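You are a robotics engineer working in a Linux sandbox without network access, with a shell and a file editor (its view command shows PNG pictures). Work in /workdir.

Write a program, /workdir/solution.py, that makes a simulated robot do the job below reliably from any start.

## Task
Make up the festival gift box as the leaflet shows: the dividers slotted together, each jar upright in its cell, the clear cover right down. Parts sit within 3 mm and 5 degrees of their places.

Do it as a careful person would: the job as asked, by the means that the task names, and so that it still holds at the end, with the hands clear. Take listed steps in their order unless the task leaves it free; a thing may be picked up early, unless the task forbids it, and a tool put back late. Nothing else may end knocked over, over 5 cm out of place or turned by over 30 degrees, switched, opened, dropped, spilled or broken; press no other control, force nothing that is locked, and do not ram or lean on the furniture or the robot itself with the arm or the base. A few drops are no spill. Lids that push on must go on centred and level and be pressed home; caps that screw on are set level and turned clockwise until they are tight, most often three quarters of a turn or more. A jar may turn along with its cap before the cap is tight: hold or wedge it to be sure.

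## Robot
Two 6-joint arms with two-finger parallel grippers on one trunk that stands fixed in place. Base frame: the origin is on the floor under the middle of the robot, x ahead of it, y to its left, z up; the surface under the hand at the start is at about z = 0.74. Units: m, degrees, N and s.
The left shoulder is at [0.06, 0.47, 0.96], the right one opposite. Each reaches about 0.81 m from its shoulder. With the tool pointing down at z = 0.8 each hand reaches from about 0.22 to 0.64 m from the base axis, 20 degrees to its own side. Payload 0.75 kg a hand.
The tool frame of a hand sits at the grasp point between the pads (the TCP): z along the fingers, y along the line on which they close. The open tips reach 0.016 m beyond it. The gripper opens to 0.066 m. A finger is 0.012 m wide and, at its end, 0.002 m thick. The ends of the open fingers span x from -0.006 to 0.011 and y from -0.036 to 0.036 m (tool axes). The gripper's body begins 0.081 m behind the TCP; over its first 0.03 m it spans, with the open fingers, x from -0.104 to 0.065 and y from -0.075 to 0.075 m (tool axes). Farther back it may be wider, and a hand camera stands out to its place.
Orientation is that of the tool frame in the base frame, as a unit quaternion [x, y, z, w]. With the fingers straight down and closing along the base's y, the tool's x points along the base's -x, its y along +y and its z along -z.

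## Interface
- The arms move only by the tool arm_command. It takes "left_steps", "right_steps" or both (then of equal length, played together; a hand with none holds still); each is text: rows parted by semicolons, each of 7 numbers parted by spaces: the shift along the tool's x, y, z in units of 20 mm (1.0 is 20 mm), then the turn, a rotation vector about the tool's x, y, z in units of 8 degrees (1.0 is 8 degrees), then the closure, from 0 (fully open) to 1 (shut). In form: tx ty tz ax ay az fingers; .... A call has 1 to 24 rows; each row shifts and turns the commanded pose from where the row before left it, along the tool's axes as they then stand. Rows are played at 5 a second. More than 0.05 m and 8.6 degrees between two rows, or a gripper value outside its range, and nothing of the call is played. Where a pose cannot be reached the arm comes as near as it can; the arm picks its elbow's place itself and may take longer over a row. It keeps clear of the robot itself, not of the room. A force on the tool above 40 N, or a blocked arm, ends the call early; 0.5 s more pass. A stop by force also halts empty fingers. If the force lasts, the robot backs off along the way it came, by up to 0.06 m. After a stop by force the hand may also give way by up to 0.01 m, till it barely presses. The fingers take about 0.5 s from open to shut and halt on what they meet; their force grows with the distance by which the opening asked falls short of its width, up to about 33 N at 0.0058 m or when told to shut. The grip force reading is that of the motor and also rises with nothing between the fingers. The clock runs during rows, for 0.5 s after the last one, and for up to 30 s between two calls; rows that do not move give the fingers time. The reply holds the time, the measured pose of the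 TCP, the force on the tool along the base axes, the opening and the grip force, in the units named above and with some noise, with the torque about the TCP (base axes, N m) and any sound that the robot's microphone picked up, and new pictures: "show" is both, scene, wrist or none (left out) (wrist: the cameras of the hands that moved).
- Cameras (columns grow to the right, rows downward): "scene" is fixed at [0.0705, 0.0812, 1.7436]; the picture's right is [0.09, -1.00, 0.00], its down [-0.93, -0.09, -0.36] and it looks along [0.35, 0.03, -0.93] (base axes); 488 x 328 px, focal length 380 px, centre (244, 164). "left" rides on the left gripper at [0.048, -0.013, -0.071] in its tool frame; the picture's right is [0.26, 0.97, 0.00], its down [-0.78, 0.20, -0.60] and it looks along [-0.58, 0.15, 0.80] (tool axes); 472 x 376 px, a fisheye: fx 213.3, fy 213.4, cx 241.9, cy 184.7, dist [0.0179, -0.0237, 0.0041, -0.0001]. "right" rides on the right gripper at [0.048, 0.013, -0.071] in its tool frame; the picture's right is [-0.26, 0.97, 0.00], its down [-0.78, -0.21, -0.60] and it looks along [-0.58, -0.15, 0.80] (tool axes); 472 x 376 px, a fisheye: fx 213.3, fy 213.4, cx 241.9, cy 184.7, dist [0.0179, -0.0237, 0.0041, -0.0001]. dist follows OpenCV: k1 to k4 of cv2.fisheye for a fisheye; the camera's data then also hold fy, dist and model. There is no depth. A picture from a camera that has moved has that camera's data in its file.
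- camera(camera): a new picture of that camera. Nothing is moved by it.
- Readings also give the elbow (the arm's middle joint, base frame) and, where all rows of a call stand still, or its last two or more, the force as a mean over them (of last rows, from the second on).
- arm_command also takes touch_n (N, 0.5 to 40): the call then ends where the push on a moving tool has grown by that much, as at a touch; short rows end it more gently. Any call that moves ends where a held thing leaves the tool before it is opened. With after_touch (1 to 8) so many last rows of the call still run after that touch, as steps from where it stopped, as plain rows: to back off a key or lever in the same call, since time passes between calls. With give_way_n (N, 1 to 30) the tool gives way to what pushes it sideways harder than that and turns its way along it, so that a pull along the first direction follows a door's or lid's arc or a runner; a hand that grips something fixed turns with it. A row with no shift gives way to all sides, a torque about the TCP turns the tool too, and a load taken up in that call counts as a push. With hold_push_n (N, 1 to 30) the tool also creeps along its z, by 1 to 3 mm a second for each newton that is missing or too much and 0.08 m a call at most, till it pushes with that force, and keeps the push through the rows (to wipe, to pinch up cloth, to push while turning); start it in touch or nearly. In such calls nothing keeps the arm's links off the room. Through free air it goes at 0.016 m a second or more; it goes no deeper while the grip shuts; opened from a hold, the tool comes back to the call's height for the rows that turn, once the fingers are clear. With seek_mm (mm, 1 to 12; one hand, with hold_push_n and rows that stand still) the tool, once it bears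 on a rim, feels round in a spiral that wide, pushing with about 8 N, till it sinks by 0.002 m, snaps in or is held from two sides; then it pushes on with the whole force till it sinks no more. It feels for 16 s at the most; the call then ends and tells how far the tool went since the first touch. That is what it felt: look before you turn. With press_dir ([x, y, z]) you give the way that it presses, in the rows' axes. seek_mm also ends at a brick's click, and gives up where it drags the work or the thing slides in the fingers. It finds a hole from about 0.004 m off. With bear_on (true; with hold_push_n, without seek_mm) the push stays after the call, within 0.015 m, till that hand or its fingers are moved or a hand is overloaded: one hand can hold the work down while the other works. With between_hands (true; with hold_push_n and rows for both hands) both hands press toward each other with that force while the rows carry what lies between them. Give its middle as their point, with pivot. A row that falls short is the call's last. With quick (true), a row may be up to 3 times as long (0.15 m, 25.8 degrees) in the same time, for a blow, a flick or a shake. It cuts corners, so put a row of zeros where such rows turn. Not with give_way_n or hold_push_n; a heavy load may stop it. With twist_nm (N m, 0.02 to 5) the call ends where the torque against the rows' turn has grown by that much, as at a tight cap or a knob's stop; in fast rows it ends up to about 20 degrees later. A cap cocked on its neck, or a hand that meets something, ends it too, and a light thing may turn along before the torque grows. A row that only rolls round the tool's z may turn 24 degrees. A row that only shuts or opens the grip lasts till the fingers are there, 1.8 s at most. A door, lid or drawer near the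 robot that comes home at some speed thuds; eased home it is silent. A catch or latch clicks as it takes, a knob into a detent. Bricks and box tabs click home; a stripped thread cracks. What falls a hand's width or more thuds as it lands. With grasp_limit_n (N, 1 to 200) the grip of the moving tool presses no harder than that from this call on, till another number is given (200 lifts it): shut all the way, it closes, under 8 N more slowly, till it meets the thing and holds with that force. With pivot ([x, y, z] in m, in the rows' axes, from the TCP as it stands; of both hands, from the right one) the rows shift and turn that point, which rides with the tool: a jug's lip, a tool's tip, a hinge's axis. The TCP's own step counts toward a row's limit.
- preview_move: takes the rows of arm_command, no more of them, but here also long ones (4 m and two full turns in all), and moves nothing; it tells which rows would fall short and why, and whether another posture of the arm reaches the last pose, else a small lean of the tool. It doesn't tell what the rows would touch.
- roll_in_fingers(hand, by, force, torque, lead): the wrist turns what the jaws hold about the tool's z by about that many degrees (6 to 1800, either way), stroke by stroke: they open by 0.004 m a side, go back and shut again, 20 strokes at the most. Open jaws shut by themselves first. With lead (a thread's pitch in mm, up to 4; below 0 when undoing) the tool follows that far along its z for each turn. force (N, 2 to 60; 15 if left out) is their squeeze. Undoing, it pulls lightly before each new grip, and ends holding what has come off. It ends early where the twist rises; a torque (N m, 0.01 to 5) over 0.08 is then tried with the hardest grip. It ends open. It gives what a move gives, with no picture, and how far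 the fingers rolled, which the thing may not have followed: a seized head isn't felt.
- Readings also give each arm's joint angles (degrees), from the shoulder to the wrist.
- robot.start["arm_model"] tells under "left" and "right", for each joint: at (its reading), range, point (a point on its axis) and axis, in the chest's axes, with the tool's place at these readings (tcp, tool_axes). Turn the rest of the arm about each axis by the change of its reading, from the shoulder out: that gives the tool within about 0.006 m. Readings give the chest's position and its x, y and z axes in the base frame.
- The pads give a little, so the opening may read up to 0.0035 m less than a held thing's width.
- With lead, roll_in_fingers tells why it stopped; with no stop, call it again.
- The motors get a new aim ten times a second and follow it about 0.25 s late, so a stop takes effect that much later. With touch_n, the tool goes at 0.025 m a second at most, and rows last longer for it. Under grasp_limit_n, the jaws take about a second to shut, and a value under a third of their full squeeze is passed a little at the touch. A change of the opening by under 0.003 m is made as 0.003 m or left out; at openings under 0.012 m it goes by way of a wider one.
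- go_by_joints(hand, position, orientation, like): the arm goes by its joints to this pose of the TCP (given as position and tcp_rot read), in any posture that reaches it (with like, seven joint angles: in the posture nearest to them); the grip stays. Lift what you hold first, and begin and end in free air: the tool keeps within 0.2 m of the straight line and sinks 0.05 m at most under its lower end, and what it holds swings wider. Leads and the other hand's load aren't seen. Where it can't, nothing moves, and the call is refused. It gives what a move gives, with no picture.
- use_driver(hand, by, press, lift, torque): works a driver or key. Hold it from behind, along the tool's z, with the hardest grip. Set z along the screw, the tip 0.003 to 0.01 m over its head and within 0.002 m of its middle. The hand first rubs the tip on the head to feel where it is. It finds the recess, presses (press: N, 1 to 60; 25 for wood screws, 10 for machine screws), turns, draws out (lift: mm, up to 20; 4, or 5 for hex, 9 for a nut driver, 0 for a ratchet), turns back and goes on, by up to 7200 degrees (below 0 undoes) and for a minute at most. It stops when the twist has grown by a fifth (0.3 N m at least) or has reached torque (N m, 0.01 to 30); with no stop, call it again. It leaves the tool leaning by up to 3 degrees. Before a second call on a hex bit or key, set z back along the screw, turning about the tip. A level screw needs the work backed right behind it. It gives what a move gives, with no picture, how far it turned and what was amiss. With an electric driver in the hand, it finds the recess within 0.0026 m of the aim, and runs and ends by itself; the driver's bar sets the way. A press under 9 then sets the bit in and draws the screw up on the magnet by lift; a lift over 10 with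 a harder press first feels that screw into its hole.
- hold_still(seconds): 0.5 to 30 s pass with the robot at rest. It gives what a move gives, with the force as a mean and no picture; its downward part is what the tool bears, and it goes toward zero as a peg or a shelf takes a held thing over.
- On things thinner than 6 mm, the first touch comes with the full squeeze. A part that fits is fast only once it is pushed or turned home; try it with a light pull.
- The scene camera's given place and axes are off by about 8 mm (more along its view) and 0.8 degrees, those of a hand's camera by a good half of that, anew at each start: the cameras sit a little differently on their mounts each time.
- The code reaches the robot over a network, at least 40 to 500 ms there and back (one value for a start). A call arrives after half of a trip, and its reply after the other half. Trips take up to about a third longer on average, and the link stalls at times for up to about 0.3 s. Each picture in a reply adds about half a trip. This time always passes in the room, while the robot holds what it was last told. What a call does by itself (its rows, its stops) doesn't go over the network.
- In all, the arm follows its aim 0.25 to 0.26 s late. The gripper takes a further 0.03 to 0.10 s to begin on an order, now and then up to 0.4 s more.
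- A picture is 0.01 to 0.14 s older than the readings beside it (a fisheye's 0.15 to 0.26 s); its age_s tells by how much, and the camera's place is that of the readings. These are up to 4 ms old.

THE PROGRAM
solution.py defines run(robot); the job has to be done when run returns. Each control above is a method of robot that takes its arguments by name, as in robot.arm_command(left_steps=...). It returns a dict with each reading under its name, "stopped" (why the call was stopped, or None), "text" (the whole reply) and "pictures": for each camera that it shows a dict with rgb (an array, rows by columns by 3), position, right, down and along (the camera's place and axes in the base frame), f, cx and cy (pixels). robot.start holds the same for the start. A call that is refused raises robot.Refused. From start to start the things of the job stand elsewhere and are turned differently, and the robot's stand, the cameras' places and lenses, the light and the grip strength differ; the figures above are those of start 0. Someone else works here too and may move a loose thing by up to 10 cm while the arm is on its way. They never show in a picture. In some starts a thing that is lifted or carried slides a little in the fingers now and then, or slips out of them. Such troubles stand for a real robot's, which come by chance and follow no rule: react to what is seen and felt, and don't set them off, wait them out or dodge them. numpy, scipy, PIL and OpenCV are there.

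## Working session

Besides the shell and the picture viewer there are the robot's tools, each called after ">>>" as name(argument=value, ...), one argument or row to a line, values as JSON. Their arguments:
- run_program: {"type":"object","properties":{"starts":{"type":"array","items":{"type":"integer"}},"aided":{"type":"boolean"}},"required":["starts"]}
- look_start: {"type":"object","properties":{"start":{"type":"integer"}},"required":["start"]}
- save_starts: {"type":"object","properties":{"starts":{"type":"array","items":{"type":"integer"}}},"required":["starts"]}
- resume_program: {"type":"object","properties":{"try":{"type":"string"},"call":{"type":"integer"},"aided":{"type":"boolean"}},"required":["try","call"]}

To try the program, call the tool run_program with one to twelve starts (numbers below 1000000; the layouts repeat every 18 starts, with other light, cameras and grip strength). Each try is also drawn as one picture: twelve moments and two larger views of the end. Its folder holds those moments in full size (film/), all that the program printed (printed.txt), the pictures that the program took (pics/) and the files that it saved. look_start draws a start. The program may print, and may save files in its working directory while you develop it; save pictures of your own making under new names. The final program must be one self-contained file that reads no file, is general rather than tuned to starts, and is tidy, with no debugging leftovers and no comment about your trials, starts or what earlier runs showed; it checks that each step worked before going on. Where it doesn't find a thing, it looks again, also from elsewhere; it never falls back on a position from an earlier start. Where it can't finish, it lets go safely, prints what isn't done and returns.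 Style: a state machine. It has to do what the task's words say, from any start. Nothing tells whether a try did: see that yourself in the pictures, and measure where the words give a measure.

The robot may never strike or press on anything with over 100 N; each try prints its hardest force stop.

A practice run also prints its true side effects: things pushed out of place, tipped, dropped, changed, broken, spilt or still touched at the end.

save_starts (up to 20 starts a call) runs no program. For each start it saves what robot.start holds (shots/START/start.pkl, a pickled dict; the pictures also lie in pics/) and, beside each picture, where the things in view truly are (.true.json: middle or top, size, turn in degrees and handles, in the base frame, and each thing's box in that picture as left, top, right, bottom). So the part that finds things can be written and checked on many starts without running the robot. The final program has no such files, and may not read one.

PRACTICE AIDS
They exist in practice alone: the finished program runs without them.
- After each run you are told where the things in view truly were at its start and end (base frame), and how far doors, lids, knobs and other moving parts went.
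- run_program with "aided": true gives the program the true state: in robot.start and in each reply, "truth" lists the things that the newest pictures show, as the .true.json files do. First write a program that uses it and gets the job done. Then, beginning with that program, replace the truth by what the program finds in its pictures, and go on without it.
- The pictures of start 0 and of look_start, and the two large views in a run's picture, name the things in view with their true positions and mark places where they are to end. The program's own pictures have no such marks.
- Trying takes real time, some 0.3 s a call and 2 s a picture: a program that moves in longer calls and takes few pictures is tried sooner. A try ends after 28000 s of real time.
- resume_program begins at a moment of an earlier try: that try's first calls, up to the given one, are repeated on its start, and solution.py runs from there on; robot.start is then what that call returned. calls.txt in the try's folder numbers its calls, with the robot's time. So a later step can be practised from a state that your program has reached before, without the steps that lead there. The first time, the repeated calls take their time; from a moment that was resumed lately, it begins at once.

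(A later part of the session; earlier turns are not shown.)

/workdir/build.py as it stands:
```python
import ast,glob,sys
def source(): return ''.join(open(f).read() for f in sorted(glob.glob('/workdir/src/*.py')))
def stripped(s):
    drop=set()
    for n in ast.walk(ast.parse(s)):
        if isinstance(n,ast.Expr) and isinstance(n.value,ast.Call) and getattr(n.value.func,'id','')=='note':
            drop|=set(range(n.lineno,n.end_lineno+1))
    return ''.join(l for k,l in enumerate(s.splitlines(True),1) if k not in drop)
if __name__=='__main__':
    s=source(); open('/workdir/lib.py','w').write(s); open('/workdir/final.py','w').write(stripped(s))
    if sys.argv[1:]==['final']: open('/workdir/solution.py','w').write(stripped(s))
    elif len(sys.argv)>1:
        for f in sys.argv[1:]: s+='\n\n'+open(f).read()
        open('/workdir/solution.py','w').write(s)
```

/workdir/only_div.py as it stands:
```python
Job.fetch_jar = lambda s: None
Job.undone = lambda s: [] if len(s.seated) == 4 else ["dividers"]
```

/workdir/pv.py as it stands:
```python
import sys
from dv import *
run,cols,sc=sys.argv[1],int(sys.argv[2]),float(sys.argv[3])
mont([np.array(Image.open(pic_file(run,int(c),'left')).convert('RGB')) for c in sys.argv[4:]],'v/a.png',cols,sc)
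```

>>> run_program(
  starts=[1000,1001,1002,1003,1004,1005,1006,1007,1008,1009],
)

```text
start 1000: the program ran to its end; ended at 723 s after 459 calls; force stops 0; side effects: none; picture: runs/034_start1000/film.png
truly, at the start (base frame, m): gift box middle [0.47, 0.041, 0.757], turned -81.0 degrees; card divider middle [0.278, -0.239, 0.764], turned -96.0 degrees; card divider middle [0.313, -0.243, 0.764], turned -96.0 degrees; card divider middle [0.347, -0.246, 0.764], turned -96.0 degrees; card divider middle [0.382, -0.25, 0.764], turned -96.0 degrees; aloo sev jar middle [0.386, 0.286, 0.77], turned -112.0 degrees; ratlami sev jar middle [0.45, 0.357, 0.77], turned -75.0 degrees; aloo sev jar middle [0.314, 0.35, 0.77], turned -88.0 degrees; ratlami sev jar middle [0.321, 0.214, 0.77], turned -101.0 degrees; gathiya jar middle [0.457, 0.221, 0.77], turned -64.0 degrees; ratlami sev jar middle [0.454, 0.289, 0.77], turned -77.0 degrees; aloo sev jar middle [0.318, 0.282, 0.77], turned -90.0 degrees; ratlami sev jar middle [0.389, 0.218, 0.77], turned -103.0 degrees; aloo sev jar middle [0.382, 0.354, 0.77], turned -66.0 degrees; clear cover middle [0.516, -0.245, 0.789], turned 77.0 degrees; jar tray middle [0.386, 0.286, 0.746], turned -87.0 degrees
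truly, at the end (base frame, m): gift box middle [0.347, 0.032, 0.757], turned -83.0 degrees; card divider middle [0.344, 0.058, 0.759], turned -173.0 degrees; card divider middle [0.35, 0.005, 0.759], turned -173.0 degrees; card divider middle [0.321, 0.028, 0.759], turned -83.0 degrees; card divider middle [0.373, 0.035, 0.759], turned -83.0 degrees; aloo sev jar middle [0.406, -0.015, 0.771], turned -111.0 degrees; ratlami sev jar middle [0.341, 0.086, 0.771], turned -77.0 degrees; aloo sev jar middle [0.29, 0.079, 0.771], turned -92.0 degrees; ratlami sev jar middle [0.354, -0.021, 0.771], turned -105.0 degrees; gathiya jar middle [0.347, 0.032, 0.771], turned -60.0 degrees; ratlami sev jar middle [0.295, 0.025, 0.771], turned -81.0 degrees; aloo sev jar middle [0.301, -0.025, 0.771], turned -92.0 degrees; ratlami sev jar middle [0.4, 0.038, 0.771], turned -104.0 degrees; aloo sev jar middle [0.394, 0.091, 0.771], turned -65.0 degrees; clear cover middle [0.347, 0.033, 0.784], turned 97.0 degrees; jar tray middle [0.386, 0.286, 0.746], turned -87.0 degrees
The gift box is made up.

start 1001: the program ran to its end; ended at 823 s after 452 calls; force stops 0; side effects: none; picture: runs/034_start1001/film.png
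truly, at the start (base frame, m): gift box middle [0.538, 0.042, 0.757], turned -92.0 degrees; card divider middle [0.327, -0.183, 0.764], turned -98.0 degrees; card divider middle [0.362, -0.188, 0.764], turned -98.0 degrees; card divider middle [0.397, -0.193, 0.764], turned -98.0 degrees; card divider middle [0.431, -0.198, 0.764], turned -98.0 degrees; aloo sev jar middle [0.444, 0.299, 0.77], turned -112.0 degrees; ratlami sev jar middle [0.508, 0.371, 0.77], turned -75.0 degrees; aloo sev jar middle [0.372, 0.364, 0.77], turned -88.0 degrees; ratlami sev jar middle [0.379, 0.228, 0.77], turned -101.0 degrees; gathiya jar middle [0.515, 0.235, 0.77], turned -64.0 degrees; ratlami sev jar middle [0.512, 0.303, 0.77], turned -77.0 degrees; aloo sev jar middle [0.376, 0.296, 0.77], turned -90.0 degrees; ratlami sev jar middle [0.447, 0.231, 0.77], turned -103.0 degrees; aloo sev jar middle [0.44, 0.367, 0.77], turned -66.0 degrees; clear cover middle [0.569, -0.27, 0.788], turned -16.0 degrees; divider board middle [0.476, -0.205, 0.749], turned -98.0 degrees
truly, at the end (base frame, m): gift box middle [0.389, 0.028, 0.757], turned -84.0 degrees; card divider middle [0.386, 0.054, 0.759], turned -174.0 degrees; card divider middle [0.391, 0.002, 0.759], turned -174.0 degrees; card divider middle [0.362, 0.025, 0.759], turned -84.0 degrees; card divider middle [0.415, 0.031, 0.759], turned -84.0 degrees; aloo sev jar middle [0.448, -0.018, 0.771], turned -107.0 degrees; ratlami sev jar middle [0.384, 0.081, 0.771], turned -71.0 degrees; aloo sev jar middle [0.33, 0.076, 0.771], turned -89.0 degrees; ratlami sev jar middle [0.394, -0.024, 0.771], turned -103.0 degrees; gathiya jar middle [0.389, 0.028, 0.771], turned -66.0 degrees; ratlami sev jar middle [0.337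, 0.023, 0.771], turned -76.0 degrees; aloo sev jar middle [0.341, -0.029, 0.771], turned -91.0 degrees; ratlami sev jar middle [0.442, 0.035, 0.771], turned -101.0 degrees; aloo sev jar middle [0.436, 0.088, 0.771], turned -70.0 degrees; clear cover middle [0.388, 0.028, 0.784], turned 6.0 degrees; jar tray middle [0.444, 0.299, 0.746], turned -87.0 degrees
The gift box is made up.

start 1002: the program ran to its end; ended at 790 s after 484 calls; force stops 0; side effects: none; picture: runs/034_start1002/film.png
truly, at the start (base frame, m): gift box middle [0.485, 0.099, 0.757], turned -81.0 degrees; card divider middle [0.264, -0.159, 0.764], turned -96.0 degrees; card divider middle [0.299, -0.163, 0.764], turned -96.0 degrees; card divider middle [0.334, -0.167, 0.764], turned -96.0 degrees; card divider middle [0.369, -0.171, 0.764], turned -96.0 degrees; aloo sev jar middle [0.426, 0.35, 0.77], turned -115.0 degrees; ratlami sev jar middle [0.494, 0.418, 0.77], turned -78.0 degrees; aloo sev jar middle [0.358, 0.418, 0.77], turned -91.0 degrees; ratlami sev jar middle [0.358, 0.282, 0.77], turned -104.0 degrees; gathiya jar middle [0.494, 0.282, 0.77], turned -67.0 degrees; ratlami sev jar middle [0.494, 0.35, 0.77], turned -80.0 degrees; aloo sev jar middle [0.358, 0.35, 0.77], turned -93.0 degrees; ratlami sev jar middle [0.426, 0.282, 0.77], turned -106.0 degrees; aloo sev jar middle [0.426, 0.418, 0.77], turned -69.0 degrees; clear cover middle [0.48, -0.268, 0.789], turned -3.0 degrees; divider board middle [0.413, -0.175, 0.749], turned -96.0 degrees
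truly, at the end (base frame, m): gift box middle [0.327, 0.052, 0.757], turned -87.0 degrees; card divider middle [0.326, 0.079, 0.759], turned 3.0 degrees; card divider middle [0.329, 0.026, 0.759], turned -177.0 degrees; card divider middle [0.301, 0.05, 0.759], turned -87.0 degrees; card divider middle [0.354, 0.054, 0.759], turned -87.0 degrees; aloo sev jar middle [0.277, -0.003, 0.771], turned -120.0 degrees; ratlami sev jar middle [0.325, 0.105, 0.771], turned -74.0 degrees; aloo sev jar middle [0.272, 0.103, 0.771], turned -94.0 degrees; ratlami sev jar middle [0.33, 0.0, 0.771], turned -104.0 degrees; gathiya jar middle [0.327, 0.052, 0.771], turned -67.0 degrees; ratlami sev jar middle [0.274, 0.051, 0.771], turned -77.0 degrees; aloo sev jar middle [0.382, 0.003, 0.771], turned -94.0 degrees; ratlami sev jar middle [0.381, 0.054, 0.771], turned -102.0 degrees; aloo sev jar middle [0.377, 0.109, 0.771], turned -73.0 degrees; clear cover middle [0.327, 0.052, 0.784], turned 3.0 degrees; jar tray middle [0.426, 0.35, 0.746], turned -90.0 degrees
The gift box is made up.

start 1003: the program ran to its end; ended at 810 s after 483 calls; force stops 0; side effects: none; picture: runs/034_start1003/film.png
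truly, at the start (base frame, m): gift box middle [0.456, 0.04, 0.757], turned -90.0 degrees; card divider middle [0.283, -0.182, 0.764], turned -92.0 degrees; card divider middle [0.318, -0.183, 0.764], turned -92.0 degrees; card divider middle [0.353, -0.184, 0.764], turned -92.0 degrees; card divider middle [0.388, -0.185, 0.764], turned -92.0 degrees; aloo sev jar middle [0.424, 0.279, 0.77], turned -114.0 degrees; ratlami sev jar middle [0.491, 0.347, 0.77], turned -77.0 degrees; aloo sev jar middle [0.355, 0.346, 0.77], turned -90.0 degrees; ratlami sev jar middle [0.356, 0.21, 0.77], turned -103.0 degrees; gathiya jar middle [0.492, 0.211, 0.77], turned -66.0 degrees; ratlami sev jar middle [0.492, 0.279, 0.77], turned -79.0 degrees; aloo sev jar middle [0.356, 0.278, 0.77], turned -92.0 degrees; ratlami sev jar middle [0.424, 0.211, 0.77], turned -105.0 degrees; aloo sev jar middle [0.423, 0.347, 0.77], turned -68.0 degrees; clear cover middle [0.506, -0.189, 0.789], turned -92.0 degrees; divider board middle [0.433, -0.186, 0.749], turned -92.0 degrees
truly, at the end (base frame, m): gift box middle [0.352, 0.025, 0.757], turned -90.0 degrees; card divider middle [0.351, 0.052, 0.759], turned -180.0 degrees; card divider middle [0.352, -0.002, 0.759], turned -179.0 degrees; card divider middle [0.325, 0.025, 0.759], turned -90.0 degrees; card divider middle [0.378, 0.025, 0.759], turned -90.0 degrees; aloo sev jar middle [0.404, -0.026, 0.771], turned -111.0 degrees; ratlami sev jar middle [0.352, 0.078, 0.771], turned -78.0 degrees; aloo sev jar middle [0.299, 0.077, 0.771], turned -92.0 degrees; ratlami sev jar middle [0.352, -0.028, 0.771], turned -107.0 degrees; gathiya jar middle [0.352, 0.026, 0.771], turned -71.0 degrees; ratlami sev jar middle [0.299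, 0.025, 0.771], turned -80.0 degrees; aloo sev jar middle [0.299, -0.028, 0.771], turned -94.0 degrees; ratlami sev jar middle [0.405, 0.025, 0.771], turned -105.0 degrees; aloo sev jar middle [0.403, 0.079, 0.771], turned -60.0 degrees; clear cover middle [0.351, 0.025, 0.784], turned -89.0 degrees; jar tray middle [0.424, 0.279, 0.746], turned -89.0 degrees
Setback: a thing is not where it was
Setback: the divider has slid out of its groove
The gift box is made up.

start 1004: the program ran to its end; ended at 279 s after 112 calls; force stops 0; side effects: none; picture: runs/034_start1004/film.png
truly, at the start (base frame, m): gift box middle [0.493, 0.009, 0.757], turned -91.0 degrees; card divider middle [0.268, -0.236, 0.764], turned -86.0 degrees; card divider middle [0.303, -0.233, 0.764], turned -86.0 degrees; card divider middle [0.337, -0.231, 0.764], turned -86.0 degrees; card divider middle [0.372, -0.228, 0.764], turned -86.0 degrees; aloo sev jar middle [0.402, 0.293, 0.77], turned -115.0 degrees; ratlami sev jar middle [0.471, 0.361, 0.77], turned -78.0 degrees; aloo sev jar middle [0.335, 0.361, 0.77], turned -91.0 degrees; ratlami sev jar middle [0.334, 0.225, 0.77], turned -104.0 degrees; gathiya jar middle [0.469, 0.213, 0.77], turned -82.0 degrees; ratlami sev jar middle [0.47, 0.293, 0.77], turned -80.0 degrees; aloo sev jar middle [0.334, 0.293, 0.77], turned -93.0 degrees; ratlami sev jar middle [0.402, 0.225, 0.77], turned -106.0 degrees; aloo sev jar middle [0.403, 0.361, 0.77], turned -69.0 degrees; clear cover middle [0.54, -0.306, 0.787], turned 88.0 degrees; jar tray middle [0.402, 0.293, 0.746], turned -90.0 degrees
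truly, at the end (base frame, m): gift box middle [0.343, 0.048, 0.757], turned -83.0 degrees; card divider middle [0.268, -0.236, 0.764], turned -86.0 degrees; card divider middle [0.303, -0.233, 0.764], turned -86.0 degrees; card divider middle [0.337, -0.231, 0.764], turned -86.0 degrees; card divider middle [0.372, -0.228, 0.764], turned -86.0 degrees; aloo sev jar middle [0.402, 0.293, 0.77], turned -115.0 degrees; ratlami sev jar middle [0.471, 0.361, 0.77], turned -78.0 degrees; ratlami sev jar middle [0.334, 0.225, 0.77], turned -104.0 degrees; gathiya jar middle [0.469, 0.213, 0.77], turned -82.0 degrees; ratlami sev jar middle [0.47, 0.293, 0.77], turned -80.0 degrees; aloo sev jar middle [0.334, 0.293, 0.77], turned -93.0 degrees; ratlami sev jar middle [0.402, 0.225, 0.77], turned -106.0 degrees; clear cover middle [0.54, -0.306, 0.787], turned 88.0 degrees; jar tray middle [0.402, 0.293, 0.746], turned -90.0 degrees; divider board middle [0.417, -0.225, 0.749], turned -86.0 degrees
Setback: a thing is not where it was
Setback: a thing is not where it was
Setback: a thing is not where it was
Setback: a thing is not where it was
Setback: a thing is not where it was
Setback: a thing is not where it was
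Setback: a thing is not where it was
Setback: a thing is not where it was
Setback: a thing is not where it was
Setback: a thing is not where it was
Not done: divider 1 is not seated; divider 2 is not seated; divider 3 is not seated; divider 4 is not seated; the pink jar is not in its place in cell (0, 0); the orange jar is not in its place in cell (0, -1); the orange jar is not in its place in cell (1, 0); the orange jar is not in its place in cell (-1, 0); the orange jar is not in its place in cell (0, 1); the blue jar is not in its place in cell (1, -1); the blue jar is not in its place in cell (-1, -1); the blue jar is not in its place in cell (1, 1); the blue jar is not in its place in cell (-1, 1); the cover is not right down

start 1005: the program ran to its end; ended at 905 s after 535 calls; force stops 0; side effects: none; picture: runs/034_start1005/film.png
truly, at the start (base frame, m): gift box middle [0.517, 0.046, 0.757], turned -86.0 degrees; card divider middle [0.335, -0.219, 0.764], turned -95.0 degrees; card divider middle [0.37, -0.222, 0.764], turned -95.0 degrees; card divider middle [0.404, -0.224, 0.764], turned -95.0 degrees; card divider middle [0.439, -0.227, 0.764], turned -95.0 degrees; aloo sev jar middle [0.466, 0.291, 0.77], turned -118.0 degrees; ratlami sev jar middle [0.538, 0.355, 0.77], turned -81.0 degrees; aloo sev jar middle [0.402, 0.363, 0.77], turned -94.0 degrees; ratlami sev jar middle [0.394, 0.227, 0.77], turned -107.0 degrees; gathiya jar middle [0.53, 0.219, 0.77], turned -70.0 degrees; ratlami sev jar middle [0.534, 0.287, 0.77], turned -83.0 degrees; aloo sev jar middle [0.398, 0.295, 0.77], turned -96.0 degrees; ratlami sev jar middle [0.462, 0.223, 0.77], turned -109.0 degrees; aloo sev jar middle [0.47, 0.359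, 0.77], turned -72.0 degrees; clear cover middle [0.557, -0.236, 0.789], turned -95.0 degrees; jar tray middle [0.466, 0.291, 0.746], turned -93.0 degrees
truly, at the end (base frame, m): gift box middle [0.405, 0.037, 0.757], turned -84.0 degrees; card divider middle [0.402, 0.063, 0.759], turned -174.0 degrees; card divider middle [0.407, 0.011, 0.759], turned -174.0 degrees; card divider middle [0.378, 0.034, 0.759], turned -84.0 degrees; card divider middle [0.431, 0.04, 0.759], turned -84.0 degrees; aloo sev jar middle [0.463, -0.011, 0.771], turned -117.0 degrees; ratlami sev jar middle [0.399, 0.09, 0.771], turned -69.0 degrees; aloo sev jar middle [0.347, 0.085, 0.771], turned -96.0 degrees; ratlami sev jar middle [0.41, -0.015, 0.771], turned -111.0 degrees; gathiya jar middle [0.406, 0.037, 0.771], turned -72.0 degrees; ratlami sev jar middle [0.352, 0.032, 0.771], turned -81.0 degrees; aloo sev jar middle [0.358, -0.021, 0.771], turned -98.0 degrees; ratlami sev jar middle [0.458, 0.044, 0.771], turned -112.0 degrees; aloo sev jar middle [0.452, 0.096, 0.771], turned -76.0 degrees; clear cover middle [0.405, 0.038, 0.784], turned -84.0 degrees; jar tray middle [0.466, 0.291, 0.746], turned -93.0 degrees
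Setback: the divider has slid out of its groove
Setback: the left arm was stopped: stopped in row 7 (left hand): the held thing left the tool; the commanded pose is now the measured one
The gift box is made up.

start 1006: the program ran to its end; ended at 942 s after 467 calls; force stops 0; side effects: none; picture: runs/034_start1006/film.png
truly, at the start (base frame, m): gift box middle [0.495, 0.09, 0.757], turned -21.0 degrees; card divider middle [0.277, -0.181, 0.764], turned -86.0 degrees; card divider middle [0.312, -0.178, 0.764], turned -86.0 degrees; card divider middle [0.347, -0.176, 0.764], turned -86.0 degrees; card divider middle [0.382, -0.174, 0.764], turned -86.0 degrees; aloo sev jar middle [0.389, 0.353, 0.77], turned -113.0 degrees; ratlami sev jar middle [0.455, 0.423, 0.77], turned -76.0 degrees; aloo sev jar middle [0.319, 0.419, 0.77], turned -89.0 degrees; ratlami sev jar middle [0.323, 0.283, 0.77], turned -102.0 degrees; gathiya jar middle [0.459, 0.287, 0.77], turned -65.0 degrees; ratlami sev jar middle [0.457, 0.355, 0.77], turned -78.0 degrees; aloo sev jar middle [0.321, 0.351, 0.77], turned -91.0 degrees; ratlami sev jar middle [0.391, 0.285, 0.77], turned -104.0 degrees; aloo sev jar middle [0.387, 0.421, 0.77], turned -67.0 degrees; clear cover middle [0.525, -0.237, 0.788], turned 90.0 degrees; divider board middle [0.427, -0.171, 0.749], turned -86.0 degrees
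truly, at the end (base frame, m): gift box middle [0.359, 0.049, 0.757], turned 8.0 degrees; card divider middle [0.355, 0.076, 0.759], turned -172.0 degrees; card divider middle [0.363, 0.023, 0.759], turned -172.0 degrees; card divider middle [0.333, 0.046, 0.759], turned -82.0 degrees; card divider middle [0.385, 0.053, 0.759], turned -82.0 degrees; aloo sev jar middle [0.419, 0.004, 0.771], turned -111.0 degrees; ratlami sev jar middle [0.352, 0.102, 0.771], turned -77.0 degrees; aloo sev jar middle [0.299, 0.095, 0.771], turned -85.0 degrees; ratlami sev jar middle [0.412, 0.058, 0.771], turned -104.0 degrees; gathiya jar middle [0.359, 0.05, 0.771], turned -68.0 degrees; ratlami sev jar middle [0.307, 0.043, 0.771], turned -79.0 degrees; aloo sev jar middle [0.314, -0.01, 0.771], turned -94.0 degrees; ratlami sev jar middle [0.368, -0.003, 0.771], turned -102.0 degrees; aloo sev jar middle [0.405, 0.109, 0.771], turned -66.0 degrees; clear cover middle [0.36, 0.05, 0.784], turned 98.0 degrees; jar tray middle [0.389, 0.353, 0.746], turned -88.0 degrees
The gift box is made up.

start 1007: the program ran to its end; ended at 749 s after 449 calls; force stops 0; side effects: none; picture: runs/034_start1007/film.png
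truly, at the start (base frame, m): gift box middle [0.514, 0.08, 0.757], turned -5.0 degrees; card divider middle [0.331, -0.16, 0.764], turned -90.0 degrees; card divider middle [0.366, -0.16, 0.764], turned -90.0 degrees; card divider middle [0.401, -0.16, 0.764], turned -90.0 degrees; card divider middle [0.436, -0.16, 0.764], turned -90.0 degrees; aloo sev jar middle [0.465, 0.334, 0.77], turned -109.0 degrees; ratlami sev jar middle [0.525, 0.409, 0.77], turned -72.0 degrees; aloo sev jar middle [0.39, 0.394, 0.77], turned -85.0 degrees; ratlami sev jar middle [0.405, 0.258, 0.77], turned -98.0 degrees; gathiya jar middle [0.54, 0.274, 0.77], turned -61.0 degrees; ratlami sev jar middle [0.533, 0.341, 0.77], turned -74.0 degrees; aloo sev jar middle [0.397, 0.326, 0.77], turned -87.0 degrees; ratlami sev jar middle [0.473, 0.266, 0.77], turned -100.0 degrees; aloo sev jar middle [0.457, 0.401, 0.77], turned -63.0 degrees; clear cover middle [0.554, -0.16, 0.789], turned -90.0 degrees; jar tray middle [0.465, 0.334, 0.746], turned -84.0 degrees
truly, at the end (base frame, m): gift box middle [0.418, 0.074, 0.757], turned -2.0 degrees; card divider middle [0.418, 0.101, 0.759], turned -2.0 degrees; card divider middle [0.417, 0.048, 0.759], turned 178.0 degrees; card divider middle [0.391, 0.075, 0.759], turned -92.0 degrees; card divider middle [0.444, 0.073, 0.759], turned -92.0 degrees; aloo sev jar middle [0.363, 0.022, 0.771], turned -107.0 degrees; ratlami sev jar middle [0.418, 0.128, 0.771], turned -70.0 degrees; aloo sev jar middle [0.365, 0.13, 0.771], turned -88.0 degrees; ratlami sev jar middle [0.416, 0.022, 0.771], turned -102.0 degrees; gathiya jar middle [0.418, 0.076, 0.771], turned -65.0 degrees; ratlami sev jar middle [0.364, 0.076, 0.771], turned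 -75.0 degrees; aloo sev jar middle [0.469, 0.02, 0.771], turned -89.0 degrees; ratlami sev jar middle [0.47, 0.074, 0.771], turned -100.0 degrees; aloo sev jar middle [0.472, 0.127, 0.771], turned -59.0 degrees; clear cover middle [0.418, 0.074, 0.784], turned -91.0 degrees; jar tray middle [0.465, 0.334, 0.746], turned -84.0 degrees
The gift box is made up.

start 1008: the program ran to its end; ended at 749 s after 458 calls; force stops 0; side effects: none; picture: runs/034_start1008/film.png
truly, at the start (base frame, m): gift box middle [0.461, 0.048, 0.757], turned -90.0 degrees; card divider middle [0.281, -0.218, 0.764], turned -90.0 degrees; card divider middle [0.316, -0.218, 0.764], turned -90.0 degrees; card divider middle [0.351, -0.218, 0.764], turned -90.0 degrees; card divider middle [0.386, -0.218, 0.764], turned -90.0 degrees; aloo sev jar middle [0.392, 0.283, 0.77], turned -109.0 degrees; ratlami sev jar middle [0.453, 0.357, 0.77], turned -72.0 degrees; aloo sev jar middle [0.317, 0.344, 0.77], turned -85.0 degrees; ratlami sev jar middle [0.331, 0.209, 0.77], turned -98.0 degrees; gathiya jar middle [0.466, 0.222, 0.77], turned -61.0 degrees; ratlami sev jar middle [0.459, 0.29, 0.77], turned -74.0 degrees; aloo sev jar middle [0.324, 0.277, 0.77], turned -87.0 degrees; ratlami sev jar middle [0.398, 0.215, 0.77], turned -100.0 degrees; aloo sev jar middle [0.385, 0.351, 0.77], turned -63.0 degrees; clear cover middle [0.514, -0.223, 0.789], turned -173.0 degrees; divider board middle [0.431, -0.218, 0.749], turned -90.0 degrees
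truly, at the end (base frame, m): gift box middle [0.355, 0.036, 0.757], turned -82.0 degrees; card divider middle [0.351, 0.062, 0.759], turned -172.0 degrees; card divider middle [0.359, 0.009, 0.759], turned -172.0 degrees; card divider middle [0.329, 0.032, 0.759], turned -82.0 degrees; card divider middle [0.381, 0.039, 0.759], turned -82.0 degrees; aloo sev jar middle [0.414, -0.01, 0.771], turned -108.0 degrees; ratlami sev jar middle [0.348, 0.089, 0.771], turned -74.0 degrees; aloo sev jar middle [0.295, 0.081, 0.771], turned -88.0 degrees; ratlami sev jar middle [0.362, -0.016, 0.771], turned -102.0 degrees; gathiya jar middle [0.355, 0.036, 0.771], turned -54.0 degrees; ratlami sev jar middle [0.302, 0.029, 0.771], turned -78.0 degrees; aloo sev jar middle [0.308, -0.023, 0.771], turned -90.0 degrees; ratlami sev jar middle [0.408, 0.043, 0.771], turned -102.0 degrees; aloo sev jar middle [0.401, 0.095, 0.771], turned -62.0 degrees; clear cover middle [0.354, 0.035, 0.784], turned -172.0 degrees; jar tray middle [0.392, 0.283, 0.746], turned -84.0 degrees
Setback: a thing is not where it was
The gift box is made up.

start 1009: the program ran to its end; ended at 791 s after 505 calls; force stops 0; side effects: none; picture: runs/034_start1009/film.png
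truly, at the start (base frame, m): gift box middle [0.469, 0.044, 0.757], turned -90.0 degrees; card divider middle [0.285, -0.179, 0.764], turned -103.0 degrees; card divider middle [0.319, -0.186, 0.764], turned -103.0 degrees; card divider middle [0.353, -0.194, 0.764], turned -103.0 degrees; card divider middle [0.387, -0.202, 0.764], turned -103.0 degrees; aloo sev jar middle [0.421, 0.276, 0.77], turned -115.0 degrees; ratlami sev jar middle [0.489, 0.344, 0.77], turned -78.0 degrees; aloo sev jar middle [0.353, 0.343, 0.77], turned -91.0 degrees; ratlami sev jar middle [0.353, 0.207, 0.77], turned -104.0 degrees; gathiya jar middle [0.489, 0.208, 0.77], turned -67.0 degrees; ratlami sev jar middle [0.489, 0.276, 0.77], turned -80.0 degrees; aloo sev jar middle [0.353, 0.275, 0.77], turned -93.0 degrees; ratlami sev jar middle [0.421, 0.208, 0.77], turned -106.0 degrees; aloo sev jar middle [0.421, 0.344, 0.77], turned -69.0 degrees; clear cover middle [0.502, -0.228, 0.789], turned -103.0 degrees; jar tray middle [0.421, 0.276, 0.746], turned -90.0 degrees
truly, at the end (base frame, m): gift box middle [0.344, 0.026, 0.757], turned -85.0 degrees; card divider middle [0.342, 0.053, 0.759], turned -175.0 degrees; card divider middle [0.347, -0.001, 0.759], turned -175.0 degrees; card divider middle [0.318, 0.024, 0.759], turned -85.0 degrees; card divider middle [0.37, 0.028, 0.759], turned -85.0 degrees; aloo sev jar middle [0.401, -0.022, 0.771], turned -118.0 degrees; ratlami sev jar middle [0.34, 0.079, 0.771], turned -80.0 degrees; aloo sev jar middle [0.287, 0.075, 0.771], turned -87.0 degrees; ratlami sev jar middle [0.349, -0.027, 0.771], turned -100.0 degrees; gathiya jar middle [0.344, 0.027, 0.771], turned -65.0 degrees; ratlami sev jar middle [0.291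, 0.021, 0.771], turned -73.0 degrees; aloo sev jar middle [0.296, -0.032, 0.771], turned -88.0 degrees; ratlami sev jar middle [0.396, 0.031, 0.771], turned -110.0 degrees; aloo sev jar middle [0.393, 0.085, 0.771], turned -69.0 degrees; clear cover middle [0.344, 0.027, 0.784], turned -85.0 degrees; jar tray middle [0.421, 0.276, 0.746], turned -90.0 degrees
Setback: the divider has slid out of its groove
The gift box is made up.
```

```bash
cd /workdir; python3 build.py dbg.py only_div.py; awk '{print $1,$2,$4}' runs/034_start1004/calls.txt | sed -n 28,70p | tr '\n' ';'; python3 pv.py 034_start1004 4 0.9 $(grep camera runs/034_start1004/calls.txt | awk '$1>27 && $1<60{print $1}' | head -12)
```

```text
28 76.1 arm_command;29 77.5 arm_command;30 79.9 arm_command;31 83.4 arm_command;32 83.5 camera;33 88.9 arm_command;34 93.8 arm_command;35 93.8 camera;36 96.6 arm_command;37 96.7 camera;38 99.8 arm_command;39 101.4 arm_command;40 101.5 camera;41 104.0 arm_command;42 107.4 arm_command;43 111.7 arm_command;44 111.7 camera;45 117.7 arm_command;46 117.8 camera;47 120.4 arm_command;48 122.4 arm_command;49 126.6 arm_command;50 126.7 camera;51 132.5 arm_command;52 132.6 camera;53 135.2 arm_command;54 137.2 arm_command;55 141.4 arm_command;56 141.5 camera;57 148.2 arm_command;58 148.3 camera;59 150.9 arm_command;60 152.9 arm_command;61 157.4 arm_command;62 157.5 camera;63 163.5 arm_command;64 163.6 camera;65 166.4 arm_command;66 166.5 camera;67 169.7 arm_command;68 171.3 arm_command;69 171.4 camera;70 173.8 arm_command;
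```

View /workdir/v/a.png

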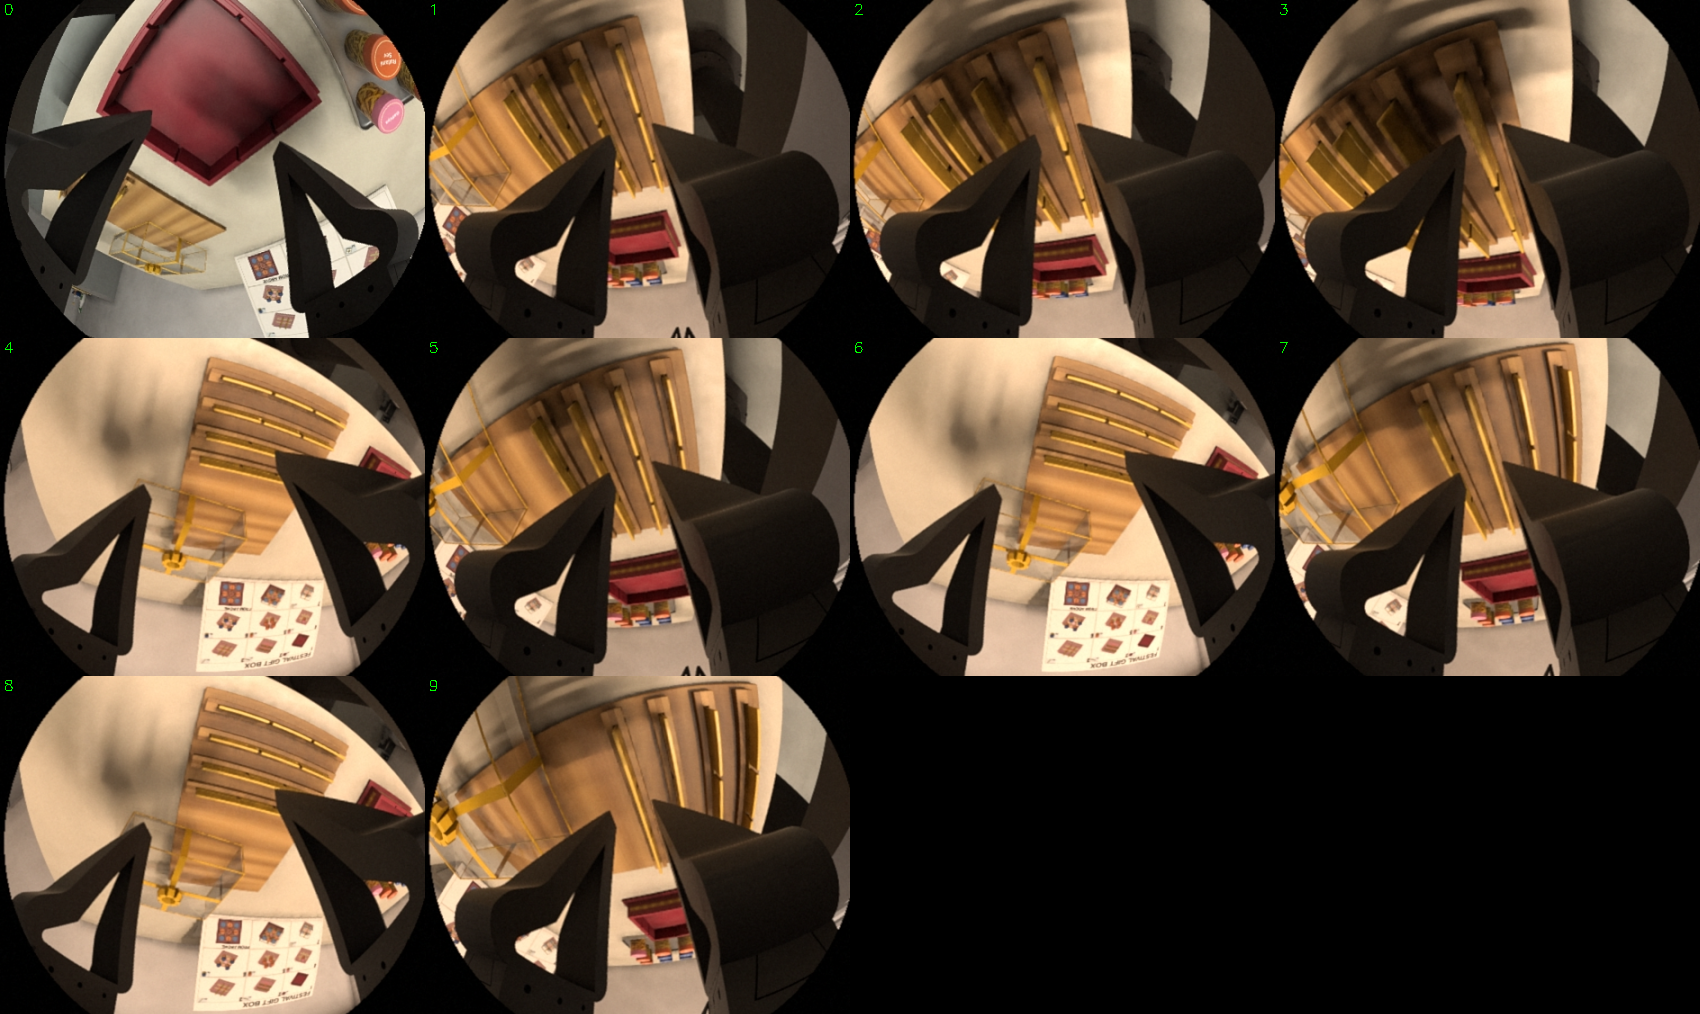

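>>> run_program(
  starts=[1004,1003,1005,1009],
  aided=true,
)

```text
start 1004: the program ran to its end; ended at 289 s after 119 calls; force stops 0; side effects: none; picture: runs/035_start1004/film.png
truly, at the start (base frame, m): gift box middle [0.493, 0.009, 0.757], turned -91.0 degrees; card divider middle [0.268, -0.236, 0.764], turned -86.0 degrees; card divider middle [0.303, -0.233, 0.764], turned -86.0 degrees; card divider middle [0.337, -0.231, 0.764], turned -86.0 degrees; card divider middle [0.372, -0.228, 0.764], turned -86.0 degrees; aloo sev jar middle [0.402, 0.293, 0.77], turned -115.0 degrees; ratlami sev jar middle [0.471, 0.361, 0.77], turned -78.0 degrees; aloo sev jar middle [0.335, 0.361, 0.77], turned -91.0 degrees; ratlami sev jar middle [0.334, 0.225, 0.77], turned -104.0 degrees; gathiya jar middle [0.469, 0.213, 0.77], turned -82.0 degrees; ratlami sev jar middle [0.47, 0.293, 0.77], turned -80.0 degrees; aloo sev jar middle [0.334, 0.293, 0.77], turned -93.0 degrees; ratlami sev jar middle [0.402, 0.225, 0.77], turned -106.0 degrees; aloo sev jar middle [0.403, 0.361, 0.77], turned -69.0 degrees; clear cover middle [0.54, -0.306, 0.787], turned 88.0 degrees; jar tray middle [0.402, 0.293, 0.746], turned -90.0 degrees
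truly, at the end (base frame, m): gift box middle [0.337, 0.041, 0.757], turned -89.0 degrees; card divider middle [0.268, -0.236, 0.764], turned -86.0 degrees; card divider middle [0.303, -0.233, 0.764], turned -86.0 degrees; card divider middle [0.337, -0.231, 0.764], turned -86.0 degrees; card divider middle [0.372, -0.228, 0.764], turned -86.0 degrees; aloo sev jar middle [0.402, 0.293, 0.77], turned -115.0 degrees; ratlami sev jar middle [0.471, 0.361, 0.77], turned -78.0 degrees; ratlami sev jar middle [0.334, 0.225, 0.77], turned -104.0 degrees; gathiya jar middle [0.469, 0.213, 0.77], turned -82.0 degrees; ratlami sev jar middle [0.47, 0.293, 0.77], turned -80.0 degrees; ratlami sev jar middle [0.402, 0.225, 0.77], turned -106.0 degrees; clear cover middle [0.54, -0.306, 0.787], turned 88.0 degrees; jar tray middle [0.402, 0.293, 0.746], turned -90.0 degrees; divider board middle [0.417, -0.225, 0.749], turned -86.0 degrees
Setback: a thing is not where it was
Setback: a thing is not where it was
Setback: a thing is not where it was
Setback: a thing is not where it was
Setback: a thing is not where it was
Setback: a thing is not where it was
Setback: a thing is not where it was
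Setback: a thing is not where it was
Setback: a thing is not where it was
Setback: a thing is not where it was
Not done: dividers
real 290 cpu 50

start 1003: the program ran to its end; ended at 300 s after 184 calls; force stops 0; side effects: none; picture: runs/035_start1003/film.png
truly, at the start (base frame, m): gift box middle [0.456, 0.04, 0.757], turned -90.0 degrees; card divider middle [0.283, -0.182, 0.764], turned -92.0 degrees; card divider middle [0.318, -0.183, 0.764], turned -92.0 degrees; card divider middle [0.353, -0.184, 0.764], turned -92.0 degrees; card divider middle [0.388, -0.185, 0.764], turned -92.0 degrees; aloo sev jar middle [0.424, 0.279, 0.77], turned -114.0 degrees; ratlami sev jar middle [0.491, 0.347, 0.77], turned -77.0 degrees; aloo sev jar middle [0.355, 0.346, 0.77], turned -90.0 degrees; ratlami sev jar middle [0.356, 0.21, 0.77], turned -103.0 degrees; gathiya jar middle [0.492, 0.211, 0.77], turned -66.0 degrees; ratlami sev jar middle [0.492, 0.279, 0.77], turned -79.0 degrees; aloo sev jar middle [0.356, 0.278, 0.77], turned -92.0 degrees; ratlami sev jar middle [0.424, 0.211, 0.77], turned -105.0 degrees; aloo sev jar middle [0.423, 0.347, 0.77], turned -68.0 degrees; clear cover middle [0.506, -0.189, 0.789], turned -92.0 degrees; divider board middle [0.433, -0.186, 0.749], turned -92.0 degrees
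truly, at the end (base frame, m): 
The gift box is made up.
real 433 cpu 40

start 1005: the program ran to its end; ended at 345 s after 213 calls; force stops 0; side effects: none; picture: runs/035_start1005/film.png
truly, at the start (base frame, m): gift box middle [0.517, 0.046, 0.757], turned -86.0 degrees; card divider middle [0.335, -0.219, 0.764], turned -95.0 degrees; card divider middle [0.37, -0.222, 0.764], turned -95.0 degrees; card divider middle [0.404, -0.224, 0.764], turned -95.0 degrees; card divider middle [0.439, -0.227, 0.764], turned -95.0 degrees; aloo sev jar middle [0.466, 0.291, 0.77], turned -118.0 degrees; ratlami sev jar middle [0.538, 0.355, 0.77], turned -81.0 degrees; aloo sev jar middle [0.402, 0.363, 0.77], turned -94.0 degrees; ratlami sev jar middle [0.394, 0.227, 0.77], turned -107.0 degrees; gathiya jar middle [0.53, 0.219, 0.77], turned -70.0 degrees; ratlami sev jar middle [0.534, 0.287, 0.77], turned -83.0 degrees; aloo sev jar middle [0.398, 0.295, 0.77], turned -96.0 degrees; ratlami sev jar middle [0.462, 0.223, 0.77], turned -109.0 degrees; aloo sev jar middle [0.47, 0.359, 0.77], turned -72.0 degrees; clear cover middle [0.557, -0.236, 0.789], turned -95.0 degrees; jar tray middle [0.466, 0.291, 0.746], turned -93.0 degrees
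truly, at the end (base frame, m): gift box middle [0.405, 0.029, 0.757], turned -83.0 degrees; card divider middle [0.402, 0.055, 0.759], turned -173.0 degrees; card divider middle [0.408, 0.002, 0.759], turned -173.0 degrees; card divider middle [0.378, 0.025, 0.759], turned -83.0 degrees; card divider middle [0.431, 0.032, 0.759], turned -83.0 degrees; aloo sev jar middle [0.466, 0.291, 0.77], turned -118.0 degrees; ratlami sev jar middle [0.538, 0.355, 0.77], turned -81.0 degrees; aloo sev jar middle [0.402, 0.363, 0.77], turned -94.0 degrees; ratlami sev jar middle [0.394, 0.227, 0.77], turned -107.0 degrees; gathiya jar middle [0.53, 0.219, 0.77], turned -70.0 degrees; ratlami sev jar middle [0.534, 0.287, 0.77], turned -83.0 degrees; aloo sev jar middle [0.398, 0.295, 0.77], turned -96.0 degrees; ratlami sev jar middle [0.462, 0.223, 0.77], turned -109.0 degrees; aloo sev jar middle [0.47, 0.359, 0.77], turned -72.0 degrees; clear cover middle [0.563, -0.235, 0.789], turned -93.0 degrees; divider board middle [0.486, -0.231, 0.749], turned -94.0 degrees
Setback: a thing is not where it was
Setback: the divider has slid out of its groove
The gift box is made up.
real 494 cpu 41

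start 1009: the program ran to its end; ended at 440 s after 276 calls; force stops 0; side effects: none; picture: runs/035_start1009/film.png
truly, at the start (base frame, m): gift box middle [0.469, 0.044, 0.757], turned -90.0 degrees; card divider middle [0.285, -0.179, 0.764], turned -103.0 degrees; card divider middle [0.319, -0.186, 0.764], turned -103.0 degrees; card divider middle [0.353, -0.194, 0.764], turned -103.0 degrees; card divider middle [0.387, -0.202, 0.764], turned -103.0 degrees; aloo sev jar middle [0.421, 0.276, 0.77], turned -115.0 degrees; ratlami sev jar middle [0.489, 0.344, 0.77], turned -78.0 degrees; aloo sev jar middle [0.353, 0.343, 0.77], turned -91.0 degrees; ratlami sev jar middle [0.353, 0.207, 0.77], turned -104.0 degrees; gathiya jar middle [0.489, 0.208, 0.77], turned -67.0 degrees; ratlami sev jar middle [0.489, 0.276, 0.77], turned -80.0 degrees; aloo sev jar middle [0.353, 0.275, 0.77], turned -93.0 degrees; ratlami sev jar middle [0.421, 0.208, 0.77], turned -106.0 degrees; aloo sev jar middle [0.421, 0.344, 0.77], turned -69.0 degrees; clear cover middle [0.502, -0.228, 0.789], turned -103.0 degrees; jar tray middle [0.421, 0.276, 0.746], turned -90.0 degrees
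truly, at the end (base frame, m): gift box middle [0.35, 0.026, 0.757], turned -97.0 degrees; card divider middle [0.353, 0.053, 0.759], turned 174.0 degrees; card divider middle [0.347, 0.0, 0.759], turned 174.0 degrees; card divider middle [0.324, 0.029, 0.759], turned -97.0 degrees; card divider middle [0.376, 0.023, 0.759], turned -97.0 degrees; aloo sev jar middle [0.43, 0.402, 0.77], turned -114.0 degrees; ratlami sev jar middle [0.497, 0.471, 0.77], turned -77.0 degrees; aloo sev jar middle [0.361, 0.469, 0.77], turned -90.0 degrees; ratlami sev jar middle [0.363, 0.333, 0.77], turned -103.0 degrees; gathiya jar middle [0.498, 0.335, 0.77], turned -66.0 degrees; ratlami sev jar middle [0.498, 0.403, 0.77], turned -79.0 degrees; aloo sev jar middle [0.362, 0.401, 0.77], turned -92.0 degrees; ratlami sev jar middle [0.431, 0.334, 0.77], turned -105.0 degrees; aloo sev jar middle [0.429, 0.47, 0.77], turned -68.0 degrees; clear cover middle [0.508, -0.227, 0.789], turned -102.0 degrees; divider board middle [0.433, -0.211, 0.749], turned -103.0 degrees
Setback: the divider has slid out of its groove
Setback: the divider has slid out of its groove
Setback: the box is not where it was
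Setback: the right arm cannot reach there
Setback: the right arm cannot reach there
Setback: the right arm cannot reach there
The gift box is made up.
real 638 cpu 42
```

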